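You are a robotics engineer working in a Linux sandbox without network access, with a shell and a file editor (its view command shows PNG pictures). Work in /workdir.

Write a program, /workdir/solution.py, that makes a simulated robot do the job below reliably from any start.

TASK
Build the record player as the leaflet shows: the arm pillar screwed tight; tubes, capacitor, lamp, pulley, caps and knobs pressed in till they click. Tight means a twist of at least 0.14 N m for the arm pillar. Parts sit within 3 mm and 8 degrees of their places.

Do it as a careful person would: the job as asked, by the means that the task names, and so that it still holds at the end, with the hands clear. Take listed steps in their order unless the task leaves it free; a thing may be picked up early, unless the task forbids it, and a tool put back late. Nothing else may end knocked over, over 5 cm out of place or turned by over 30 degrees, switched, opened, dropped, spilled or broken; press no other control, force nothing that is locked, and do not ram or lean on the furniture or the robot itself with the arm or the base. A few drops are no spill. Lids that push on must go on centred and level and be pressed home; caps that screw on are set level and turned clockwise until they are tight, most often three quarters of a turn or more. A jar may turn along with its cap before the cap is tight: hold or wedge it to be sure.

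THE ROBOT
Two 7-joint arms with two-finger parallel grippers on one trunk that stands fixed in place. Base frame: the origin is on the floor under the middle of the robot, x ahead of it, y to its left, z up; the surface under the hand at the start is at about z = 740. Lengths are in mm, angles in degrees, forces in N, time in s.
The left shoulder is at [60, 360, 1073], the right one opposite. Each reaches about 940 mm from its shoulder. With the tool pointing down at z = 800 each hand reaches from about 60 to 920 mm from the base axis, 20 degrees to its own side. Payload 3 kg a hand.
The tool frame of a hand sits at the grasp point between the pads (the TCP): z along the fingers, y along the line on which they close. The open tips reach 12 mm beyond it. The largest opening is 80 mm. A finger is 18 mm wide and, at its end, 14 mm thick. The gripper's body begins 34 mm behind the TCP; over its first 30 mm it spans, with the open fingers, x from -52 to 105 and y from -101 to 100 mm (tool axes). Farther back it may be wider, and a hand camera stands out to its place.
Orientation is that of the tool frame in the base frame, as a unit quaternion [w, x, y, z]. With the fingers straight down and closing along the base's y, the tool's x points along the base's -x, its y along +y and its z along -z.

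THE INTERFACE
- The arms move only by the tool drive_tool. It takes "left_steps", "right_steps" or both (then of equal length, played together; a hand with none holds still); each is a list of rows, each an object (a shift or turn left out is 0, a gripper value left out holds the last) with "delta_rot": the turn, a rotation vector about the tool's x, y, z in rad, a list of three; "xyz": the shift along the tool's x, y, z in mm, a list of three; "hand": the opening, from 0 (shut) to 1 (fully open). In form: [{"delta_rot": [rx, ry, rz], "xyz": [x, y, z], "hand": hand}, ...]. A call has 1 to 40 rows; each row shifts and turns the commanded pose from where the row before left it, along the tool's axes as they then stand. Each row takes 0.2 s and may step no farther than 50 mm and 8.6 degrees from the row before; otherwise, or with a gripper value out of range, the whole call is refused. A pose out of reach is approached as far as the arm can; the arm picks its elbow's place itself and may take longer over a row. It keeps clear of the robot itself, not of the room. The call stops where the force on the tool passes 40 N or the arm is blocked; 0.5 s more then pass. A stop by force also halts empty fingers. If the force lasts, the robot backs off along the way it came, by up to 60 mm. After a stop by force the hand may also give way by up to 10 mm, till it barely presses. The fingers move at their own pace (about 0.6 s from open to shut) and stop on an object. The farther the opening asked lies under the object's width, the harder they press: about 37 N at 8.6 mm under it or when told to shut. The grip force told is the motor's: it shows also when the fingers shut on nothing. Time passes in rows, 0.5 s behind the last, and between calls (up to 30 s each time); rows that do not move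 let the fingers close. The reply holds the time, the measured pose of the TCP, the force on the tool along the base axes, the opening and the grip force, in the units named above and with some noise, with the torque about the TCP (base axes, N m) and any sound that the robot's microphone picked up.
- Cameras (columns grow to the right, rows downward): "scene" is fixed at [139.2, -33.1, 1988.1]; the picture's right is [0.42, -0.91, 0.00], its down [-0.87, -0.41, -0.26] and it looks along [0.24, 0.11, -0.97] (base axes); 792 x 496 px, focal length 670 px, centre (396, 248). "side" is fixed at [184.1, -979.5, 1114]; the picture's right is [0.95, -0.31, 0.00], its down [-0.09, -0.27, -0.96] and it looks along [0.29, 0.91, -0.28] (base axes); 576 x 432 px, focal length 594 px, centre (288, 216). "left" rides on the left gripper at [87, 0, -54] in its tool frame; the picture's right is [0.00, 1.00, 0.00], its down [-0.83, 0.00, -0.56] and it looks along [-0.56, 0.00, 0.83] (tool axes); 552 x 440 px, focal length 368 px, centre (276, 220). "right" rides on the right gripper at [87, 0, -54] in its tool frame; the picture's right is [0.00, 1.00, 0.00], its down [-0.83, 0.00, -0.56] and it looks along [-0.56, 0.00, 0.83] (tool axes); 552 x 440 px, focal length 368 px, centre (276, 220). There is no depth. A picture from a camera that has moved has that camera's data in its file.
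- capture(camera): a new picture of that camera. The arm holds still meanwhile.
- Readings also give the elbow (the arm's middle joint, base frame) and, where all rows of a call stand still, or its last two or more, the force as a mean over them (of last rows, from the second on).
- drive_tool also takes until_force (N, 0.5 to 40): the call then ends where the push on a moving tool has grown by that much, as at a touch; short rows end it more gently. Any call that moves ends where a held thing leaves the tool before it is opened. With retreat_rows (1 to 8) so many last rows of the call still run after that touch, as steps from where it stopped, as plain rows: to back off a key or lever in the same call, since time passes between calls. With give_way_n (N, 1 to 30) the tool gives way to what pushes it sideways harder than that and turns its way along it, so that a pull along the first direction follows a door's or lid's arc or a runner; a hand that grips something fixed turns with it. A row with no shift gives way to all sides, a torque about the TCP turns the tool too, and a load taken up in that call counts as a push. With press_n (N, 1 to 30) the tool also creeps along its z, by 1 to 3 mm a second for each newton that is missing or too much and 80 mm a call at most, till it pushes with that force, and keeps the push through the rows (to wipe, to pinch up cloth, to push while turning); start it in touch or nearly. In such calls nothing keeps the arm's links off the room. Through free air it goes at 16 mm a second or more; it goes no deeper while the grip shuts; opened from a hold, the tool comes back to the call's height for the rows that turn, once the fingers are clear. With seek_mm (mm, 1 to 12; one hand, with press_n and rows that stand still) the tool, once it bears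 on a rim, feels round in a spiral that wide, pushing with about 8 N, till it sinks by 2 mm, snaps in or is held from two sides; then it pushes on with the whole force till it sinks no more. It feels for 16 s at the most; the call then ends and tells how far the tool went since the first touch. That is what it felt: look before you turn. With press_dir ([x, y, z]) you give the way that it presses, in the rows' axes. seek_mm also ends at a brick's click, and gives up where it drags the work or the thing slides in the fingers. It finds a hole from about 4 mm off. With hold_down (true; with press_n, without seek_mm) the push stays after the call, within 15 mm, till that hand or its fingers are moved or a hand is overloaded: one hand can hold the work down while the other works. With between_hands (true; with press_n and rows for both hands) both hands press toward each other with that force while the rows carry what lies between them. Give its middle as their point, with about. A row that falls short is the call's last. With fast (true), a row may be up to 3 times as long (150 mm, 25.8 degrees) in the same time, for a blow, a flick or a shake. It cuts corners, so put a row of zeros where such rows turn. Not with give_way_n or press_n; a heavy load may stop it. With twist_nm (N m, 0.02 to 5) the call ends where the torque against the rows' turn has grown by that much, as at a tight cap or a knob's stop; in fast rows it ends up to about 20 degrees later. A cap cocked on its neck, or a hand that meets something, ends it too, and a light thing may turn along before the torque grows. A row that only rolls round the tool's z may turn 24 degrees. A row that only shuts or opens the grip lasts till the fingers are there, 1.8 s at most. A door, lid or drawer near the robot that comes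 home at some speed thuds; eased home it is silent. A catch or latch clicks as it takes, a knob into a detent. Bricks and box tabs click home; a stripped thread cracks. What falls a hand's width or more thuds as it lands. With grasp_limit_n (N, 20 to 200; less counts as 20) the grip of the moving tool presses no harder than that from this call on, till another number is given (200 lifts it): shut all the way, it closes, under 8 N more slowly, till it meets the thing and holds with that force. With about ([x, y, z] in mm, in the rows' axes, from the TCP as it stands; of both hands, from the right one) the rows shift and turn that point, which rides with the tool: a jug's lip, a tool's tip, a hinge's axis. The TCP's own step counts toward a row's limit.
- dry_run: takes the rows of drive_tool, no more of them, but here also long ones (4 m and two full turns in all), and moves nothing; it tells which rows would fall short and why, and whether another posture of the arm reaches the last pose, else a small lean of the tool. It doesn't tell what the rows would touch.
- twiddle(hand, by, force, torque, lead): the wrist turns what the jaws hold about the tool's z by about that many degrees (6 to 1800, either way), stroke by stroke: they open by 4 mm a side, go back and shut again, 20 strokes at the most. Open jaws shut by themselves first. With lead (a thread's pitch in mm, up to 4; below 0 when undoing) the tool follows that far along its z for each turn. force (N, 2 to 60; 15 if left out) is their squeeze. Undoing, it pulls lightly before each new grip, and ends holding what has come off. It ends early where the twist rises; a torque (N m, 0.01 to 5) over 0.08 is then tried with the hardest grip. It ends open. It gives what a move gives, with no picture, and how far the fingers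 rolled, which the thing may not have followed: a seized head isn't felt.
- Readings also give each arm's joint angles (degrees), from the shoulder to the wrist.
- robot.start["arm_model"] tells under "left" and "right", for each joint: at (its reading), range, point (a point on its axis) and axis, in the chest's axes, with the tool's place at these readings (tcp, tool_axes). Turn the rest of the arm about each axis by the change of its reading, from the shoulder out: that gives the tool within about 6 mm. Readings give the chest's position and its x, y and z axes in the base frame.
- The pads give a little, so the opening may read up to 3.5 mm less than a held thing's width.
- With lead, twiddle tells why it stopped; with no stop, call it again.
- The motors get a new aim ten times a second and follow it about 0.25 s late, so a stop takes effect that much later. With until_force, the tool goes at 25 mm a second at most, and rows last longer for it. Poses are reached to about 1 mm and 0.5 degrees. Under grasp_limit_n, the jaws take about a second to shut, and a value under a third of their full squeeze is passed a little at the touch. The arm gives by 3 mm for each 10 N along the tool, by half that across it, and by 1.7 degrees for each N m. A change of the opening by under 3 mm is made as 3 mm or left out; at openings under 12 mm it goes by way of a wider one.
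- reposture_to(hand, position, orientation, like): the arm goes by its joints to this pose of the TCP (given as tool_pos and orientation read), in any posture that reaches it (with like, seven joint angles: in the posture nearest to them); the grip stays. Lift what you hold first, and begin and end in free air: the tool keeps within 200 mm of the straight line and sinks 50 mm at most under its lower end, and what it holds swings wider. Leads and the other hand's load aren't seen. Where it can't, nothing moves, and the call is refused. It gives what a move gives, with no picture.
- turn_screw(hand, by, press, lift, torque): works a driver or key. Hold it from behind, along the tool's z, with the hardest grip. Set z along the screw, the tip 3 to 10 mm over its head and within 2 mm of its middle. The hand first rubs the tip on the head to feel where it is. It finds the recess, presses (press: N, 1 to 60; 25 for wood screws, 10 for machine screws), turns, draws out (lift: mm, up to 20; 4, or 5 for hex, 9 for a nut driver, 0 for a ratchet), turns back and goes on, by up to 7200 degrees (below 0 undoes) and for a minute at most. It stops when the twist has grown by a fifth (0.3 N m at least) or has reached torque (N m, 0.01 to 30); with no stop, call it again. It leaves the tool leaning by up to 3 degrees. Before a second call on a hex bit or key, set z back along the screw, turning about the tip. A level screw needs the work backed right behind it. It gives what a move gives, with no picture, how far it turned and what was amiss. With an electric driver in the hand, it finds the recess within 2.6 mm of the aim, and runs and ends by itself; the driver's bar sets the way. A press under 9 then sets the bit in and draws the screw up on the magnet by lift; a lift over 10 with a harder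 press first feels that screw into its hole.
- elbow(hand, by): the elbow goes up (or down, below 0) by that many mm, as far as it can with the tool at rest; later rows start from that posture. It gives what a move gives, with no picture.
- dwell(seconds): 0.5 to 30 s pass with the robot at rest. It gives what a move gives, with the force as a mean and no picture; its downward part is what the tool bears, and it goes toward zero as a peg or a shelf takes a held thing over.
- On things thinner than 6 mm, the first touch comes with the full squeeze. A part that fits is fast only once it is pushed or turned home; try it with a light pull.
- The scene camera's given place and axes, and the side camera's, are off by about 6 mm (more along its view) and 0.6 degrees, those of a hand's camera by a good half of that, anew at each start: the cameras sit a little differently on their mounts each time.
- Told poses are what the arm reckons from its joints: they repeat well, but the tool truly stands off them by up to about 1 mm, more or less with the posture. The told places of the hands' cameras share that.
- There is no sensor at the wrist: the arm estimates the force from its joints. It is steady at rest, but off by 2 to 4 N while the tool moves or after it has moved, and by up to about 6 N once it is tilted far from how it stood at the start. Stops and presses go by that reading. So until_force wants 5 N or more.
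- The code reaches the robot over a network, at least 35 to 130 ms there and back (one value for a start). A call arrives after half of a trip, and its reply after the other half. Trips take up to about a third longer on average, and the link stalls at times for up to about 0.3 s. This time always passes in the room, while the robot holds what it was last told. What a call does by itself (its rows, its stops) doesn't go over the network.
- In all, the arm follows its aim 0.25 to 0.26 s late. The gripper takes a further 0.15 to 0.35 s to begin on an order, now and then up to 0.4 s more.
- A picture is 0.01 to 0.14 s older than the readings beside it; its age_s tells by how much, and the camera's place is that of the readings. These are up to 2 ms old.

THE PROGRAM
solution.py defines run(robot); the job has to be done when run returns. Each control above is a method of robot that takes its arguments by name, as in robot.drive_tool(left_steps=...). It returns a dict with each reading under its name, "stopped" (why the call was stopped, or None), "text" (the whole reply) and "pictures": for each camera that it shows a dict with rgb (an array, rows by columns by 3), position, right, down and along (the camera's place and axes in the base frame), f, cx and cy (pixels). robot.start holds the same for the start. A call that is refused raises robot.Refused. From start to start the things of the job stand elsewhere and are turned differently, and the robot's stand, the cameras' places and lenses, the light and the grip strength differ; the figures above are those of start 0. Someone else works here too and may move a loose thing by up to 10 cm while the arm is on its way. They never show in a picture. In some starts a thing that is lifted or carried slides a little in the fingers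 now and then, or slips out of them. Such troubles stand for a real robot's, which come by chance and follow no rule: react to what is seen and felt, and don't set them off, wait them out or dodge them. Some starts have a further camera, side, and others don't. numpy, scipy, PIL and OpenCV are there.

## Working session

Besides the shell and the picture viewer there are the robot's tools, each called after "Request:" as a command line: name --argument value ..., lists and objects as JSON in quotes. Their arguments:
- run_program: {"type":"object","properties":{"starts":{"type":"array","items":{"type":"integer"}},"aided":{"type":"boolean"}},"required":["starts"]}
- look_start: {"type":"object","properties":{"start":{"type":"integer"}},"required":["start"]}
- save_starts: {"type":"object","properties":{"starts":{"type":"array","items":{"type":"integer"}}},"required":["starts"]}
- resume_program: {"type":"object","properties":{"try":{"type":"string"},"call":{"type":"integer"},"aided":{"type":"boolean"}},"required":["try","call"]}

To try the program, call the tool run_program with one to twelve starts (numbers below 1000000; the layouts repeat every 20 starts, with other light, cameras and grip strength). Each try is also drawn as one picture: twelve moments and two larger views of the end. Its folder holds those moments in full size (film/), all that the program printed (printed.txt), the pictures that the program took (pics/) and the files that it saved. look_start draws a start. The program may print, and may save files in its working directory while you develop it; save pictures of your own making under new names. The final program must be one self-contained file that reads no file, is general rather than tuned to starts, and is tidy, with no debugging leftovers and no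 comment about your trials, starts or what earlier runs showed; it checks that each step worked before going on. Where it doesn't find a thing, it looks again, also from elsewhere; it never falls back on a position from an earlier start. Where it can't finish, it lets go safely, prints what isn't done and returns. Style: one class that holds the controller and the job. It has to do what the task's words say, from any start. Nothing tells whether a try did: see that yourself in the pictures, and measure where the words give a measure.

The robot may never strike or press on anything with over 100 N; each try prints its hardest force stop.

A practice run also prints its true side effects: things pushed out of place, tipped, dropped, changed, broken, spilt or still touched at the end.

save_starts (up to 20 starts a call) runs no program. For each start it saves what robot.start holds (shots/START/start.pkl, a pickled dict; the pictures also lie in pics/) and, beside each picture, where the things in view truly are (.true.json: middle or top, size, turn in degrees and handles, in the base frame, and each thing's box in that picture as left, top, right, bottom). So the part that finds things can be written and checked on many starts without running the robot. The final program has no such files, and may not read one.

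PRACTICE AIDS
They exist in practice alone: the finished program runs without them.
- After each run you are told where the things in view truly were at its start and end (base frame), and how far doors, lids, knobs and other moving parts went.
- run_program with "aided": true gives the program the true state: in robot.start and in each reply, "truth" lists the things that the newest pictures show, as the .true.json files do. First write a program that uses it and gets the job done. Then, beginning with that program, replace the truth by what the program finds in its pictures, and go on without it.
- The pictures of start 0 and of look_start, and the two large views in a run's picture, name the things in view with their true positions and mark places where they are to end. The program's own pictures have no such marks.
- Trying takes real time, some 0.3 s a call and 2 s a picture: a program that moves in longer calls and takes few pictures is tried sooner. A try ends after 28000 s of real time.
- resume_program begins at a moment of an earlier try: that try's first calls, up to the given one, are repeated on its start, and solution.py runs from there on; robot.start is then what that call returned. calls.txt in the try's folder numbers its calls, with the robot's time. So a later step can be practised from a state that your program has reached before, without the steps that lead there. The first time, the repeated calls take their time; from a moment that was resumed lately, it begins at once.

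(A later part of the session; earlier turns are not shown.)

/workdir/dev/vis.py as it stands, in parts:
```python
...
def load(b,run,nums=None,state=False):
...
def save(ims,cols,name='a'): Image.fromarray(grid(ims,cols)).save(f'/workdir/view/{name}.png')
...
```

```bash
cd /workdir; cat > dev/t.py <<'EOF'
import glob,json,numpy as np,cv2
from PIL import Image,ImageDraw
decks={501:(575,-50),504:(625,50),516:(575,-100),513:(625,0),509:(675,-50),508:(575,0),503:(475,-50),505:(575,100),511:(675,100),517:(575,50),510:(675,-50),514:(675,-100)}
def proj(c,P):
    d=np.array(P)-c['position']; z=d@c['along']
    return np.array([c['cx']+c['f']*(d@c['right'])/z,c['cy']+c['f']*(d@c['down'])/z]),z
def crop(f,c,P,half,size):
    uv,z=proj(c,P); h=half*c['f']/z
    return Image.open(f).convert('RGB').crop(tuple(int(v) for v in (uv[0]-h,uv[1]-h,uv[0]+h,uv[1]+h))).resize((size,size),Image.BICUBIC)
S=200; sheet=Image.new('RGB',(6*S,4*S))
for k,(s,(x,y)) in enumerate(decks.items()):
    run=glob.glob(f'/workdir/runs/03[45]_start{s}')[0]
    pics=[(f[:-4]+'png',json.load(open(f))) for f in sorted(glob.glob(run+'/pics/*.json')) if 'left' in f or 'right' in f]
    def shows(c,P,b,far):
        uv,z=proj(c,P); return 50<z<far and b<uv[0]<552-b and b<uv[1]<370-b
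    K=[x-56,y-60,820]
    f,c=[(f,c) for f,c in pics if shows(c,np.add(K,[-44,0,0]),15,420) and shows(c,np.add(K,[46,0,0]),15,420)][-1]
    a=crop(f,c,K,75,S)
    # the last picture before the platter covers the idler: the latest one in which the beige top shows round it
    I=[x-14,y+18,812]; best=None
    for f,c in pics:
        if shows(c,I,40,330):
            im=np.array(Image.open(f).convert('RGB')).astype(float)
            ring=[proj(c,[x-24+r*np.cos(t),y+7.5+r*np.sin(t),802])[0] for r in (30,) for t in np.linspace(np.pi*.8,np.pi*1.9,8)]
            v=np.array([im[int(np.clip(p[1],0,439)),int(np.clip(p[0],0,551))] for p in ring])
            p=proj(c,[x-24-17.5,y+7.5,816])[0]; rim=im[int(p[1]),int(p[0])].mean()
            if np.median(v.mean(1))>2.0*rim and np.median(v[:,0]-v[:,2])>8 and v.mean(1).std()<0.2*v.mean() : best=(f,c)
    b=crop(*best,I,60,S) if best else Image.new('RGB',(S,S))
    for j,im in enumerate((a,b)):
        ImageDraw.Draw(im).text((3,3),str(s),fill=(255,255,0))
        sheet.paste(im,((k%6)*S,(k//6+2*j)*S))
sheet.save('/workdir/view/unlisted.png')
EOF
python dev/t.py
```

```text
(no output)
```

View /workdir/view/unlisted.png

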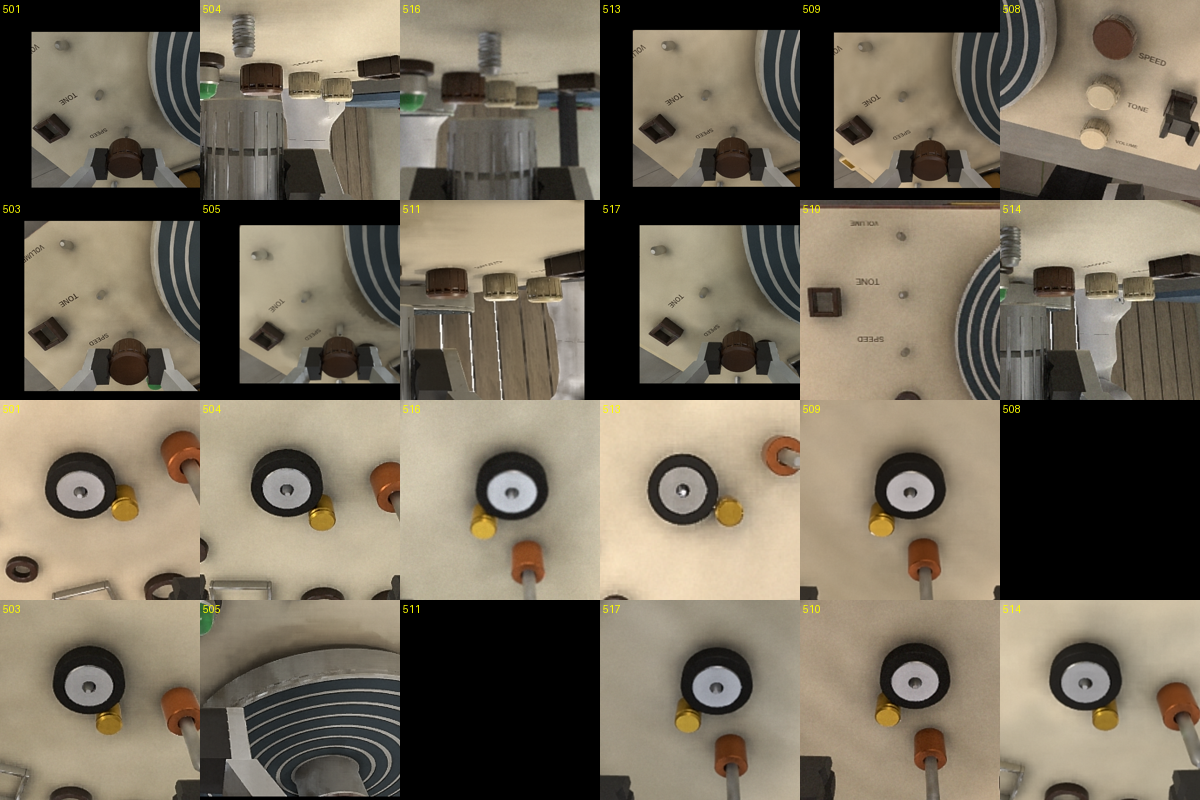

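```bash
cd /workdir; cat > dev/t2.py <<'EOF'
import glob,json,numpy as np
from PIL import Image,ImageDraw
decks={501:(575,-50),504:(625,50),516:(575,-100),513:(625,0),509:(675,-50),508:(575,0),503:(475,-50),505:(575,100),511:(675,100),517:(575,50),510:(675,-50),514:(675,-100)}
def proj(c,P):
    d=np.array(P)-c['position']; z=d@c['along']
    return np.array([c['cx']+c['f']*(d@c['right'])/z,c['cy']+c['f']*(d@c['down'])/z]),z
S=300; sheet=Image.new('RGB',(4*S,3*S+150))
for k,(s,(x,y)) in enumerate(decks.items()):
    run=glob.glob(f'/workdir/runs/03[45]_start{s}')[0]
    c=json.load(open(run+'/pics/000_scene.json')); im=Image.open(sorted(glob.glob(run+'/film/*'))[-1]).convert('RGB')
    sc=im.size[0]/792; uv,z=proj(c,[x,y,815]); uv*=sc; h=215*c['f']/z*sc
    a=im.crop(tuple(int(v) for v in (uv[0]-h,uv[1]-h,uv[0]+h,uv[1]+h))).resize((S,S),Image.LANCZOS)
    ImageDraw.Draw(a).text((3,3),str(s),fill=(255,255,0)); sheet.paste(a,((k%4)*S,(k//4)*S))
run='/workdir/runs/035_start505'; n=0
for f in sorted(glob.glob(run+'/pics/*.json')):
    c=json.load(open(f)); uv,z=proj(c,[551,107.5,812])
    if int(f.split('/')[-1][:3])>250 and np.hypot(*(uv-[276,220]))<25 and 100<z<300 and n<8:
        h=60*c['f']/z; a=Image.open(f[:-4]+'png').convert('RGB').crop(tuple(int(v) for v in (uv[0]-h,uv[1]-h,uv[0]+h,uv[1]+h))).resize((150,150))
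        ImageDraw.Draw(a).text((3,3),'505 '+f.split('/')[-1][:4],fill=(255,255,0)); sheet.paste(a,(n*150,3*S)); n+=1
print(n,[f.split('/')[-1] for f in sorted(glob.glob(run+'/pics/*.png'))][::12])
if not n:
    for f in sorted(glob.glob(run+'/pics/*.json')):
        c=json.load(open(f)); uv,z=proj(c,[551,107.5,812])
        if np.hypot(*(uv-[276,220]))<25 and 100<z<300 and n<8:
            h=60*c['f']/z; a=Image.open(f[:-4]+'png').convert('RGB').crop(tuple(int(v) for v in (uv[0]-h,uv[1]-h,uv[0]+h,uv[1]+h))).resize((150,150))
            ImageDraw.Draw(a).text((3,3),'505 '+f.split('/')[-1][:4],fill=(255,255,0)); sheet.paste(a,(n*150,3*S)); n+=1
sheet.save('/workdir/view/ends.png'); print(n)
EOF
python dev/t2.py; cmp solution.py dev/final_034.py && cmp solution.py runs/035_start514/solution.py && echo "solution.py is the file that ran"
```

```text
3 ['000_left.png', '039_left.png', '1014_right.png', '112_left.png', '1221_right.png', '1328_left.png', '173_left.png', '304_left.png', '464_right.png', '633_left.png', '688_left.png', '772_left.png', '917_left.png']
3
solution.py is the file that ran
```

View /workdir/view/ends.png

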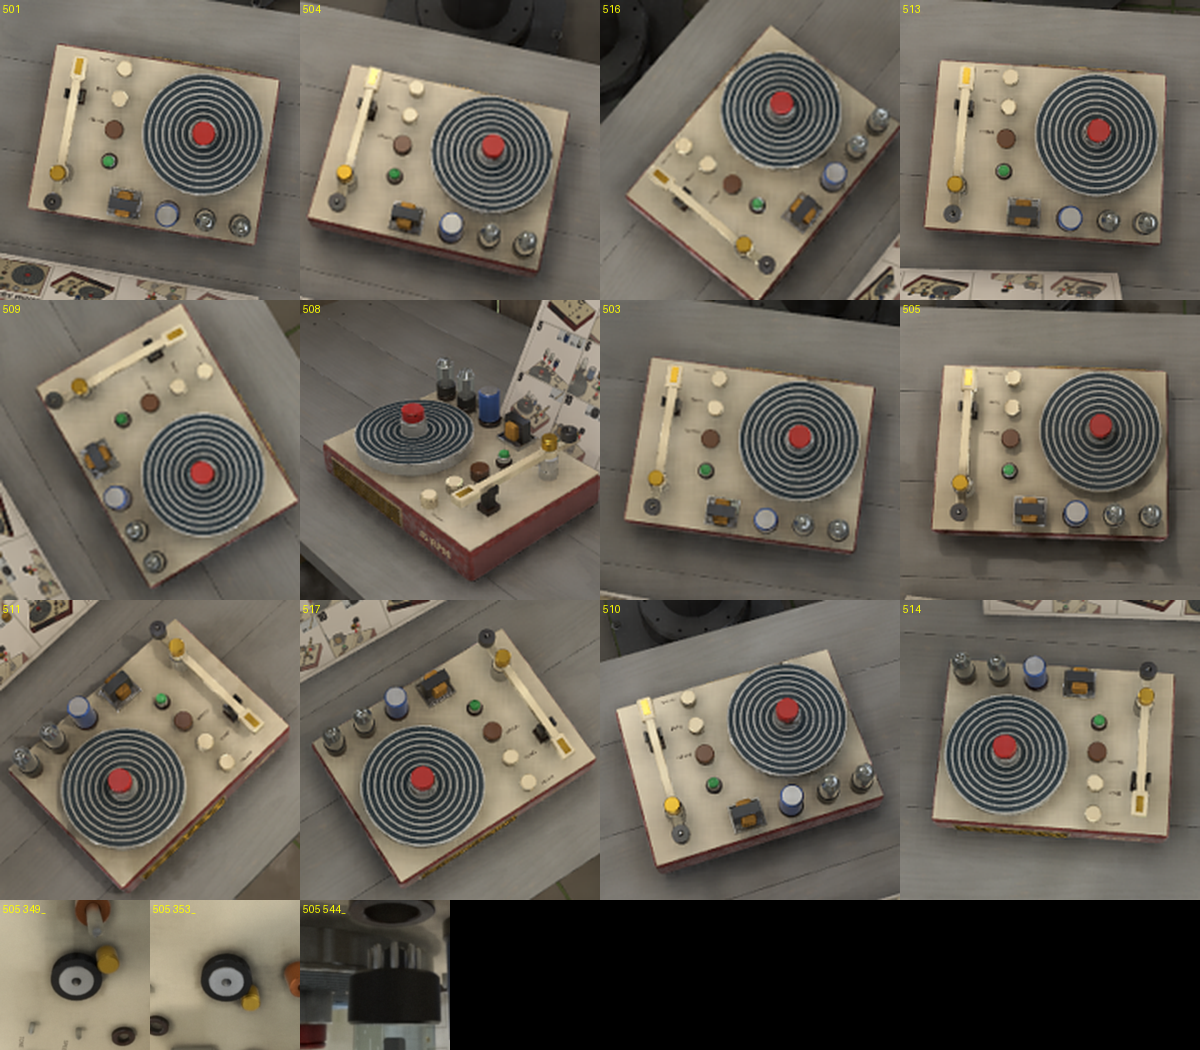

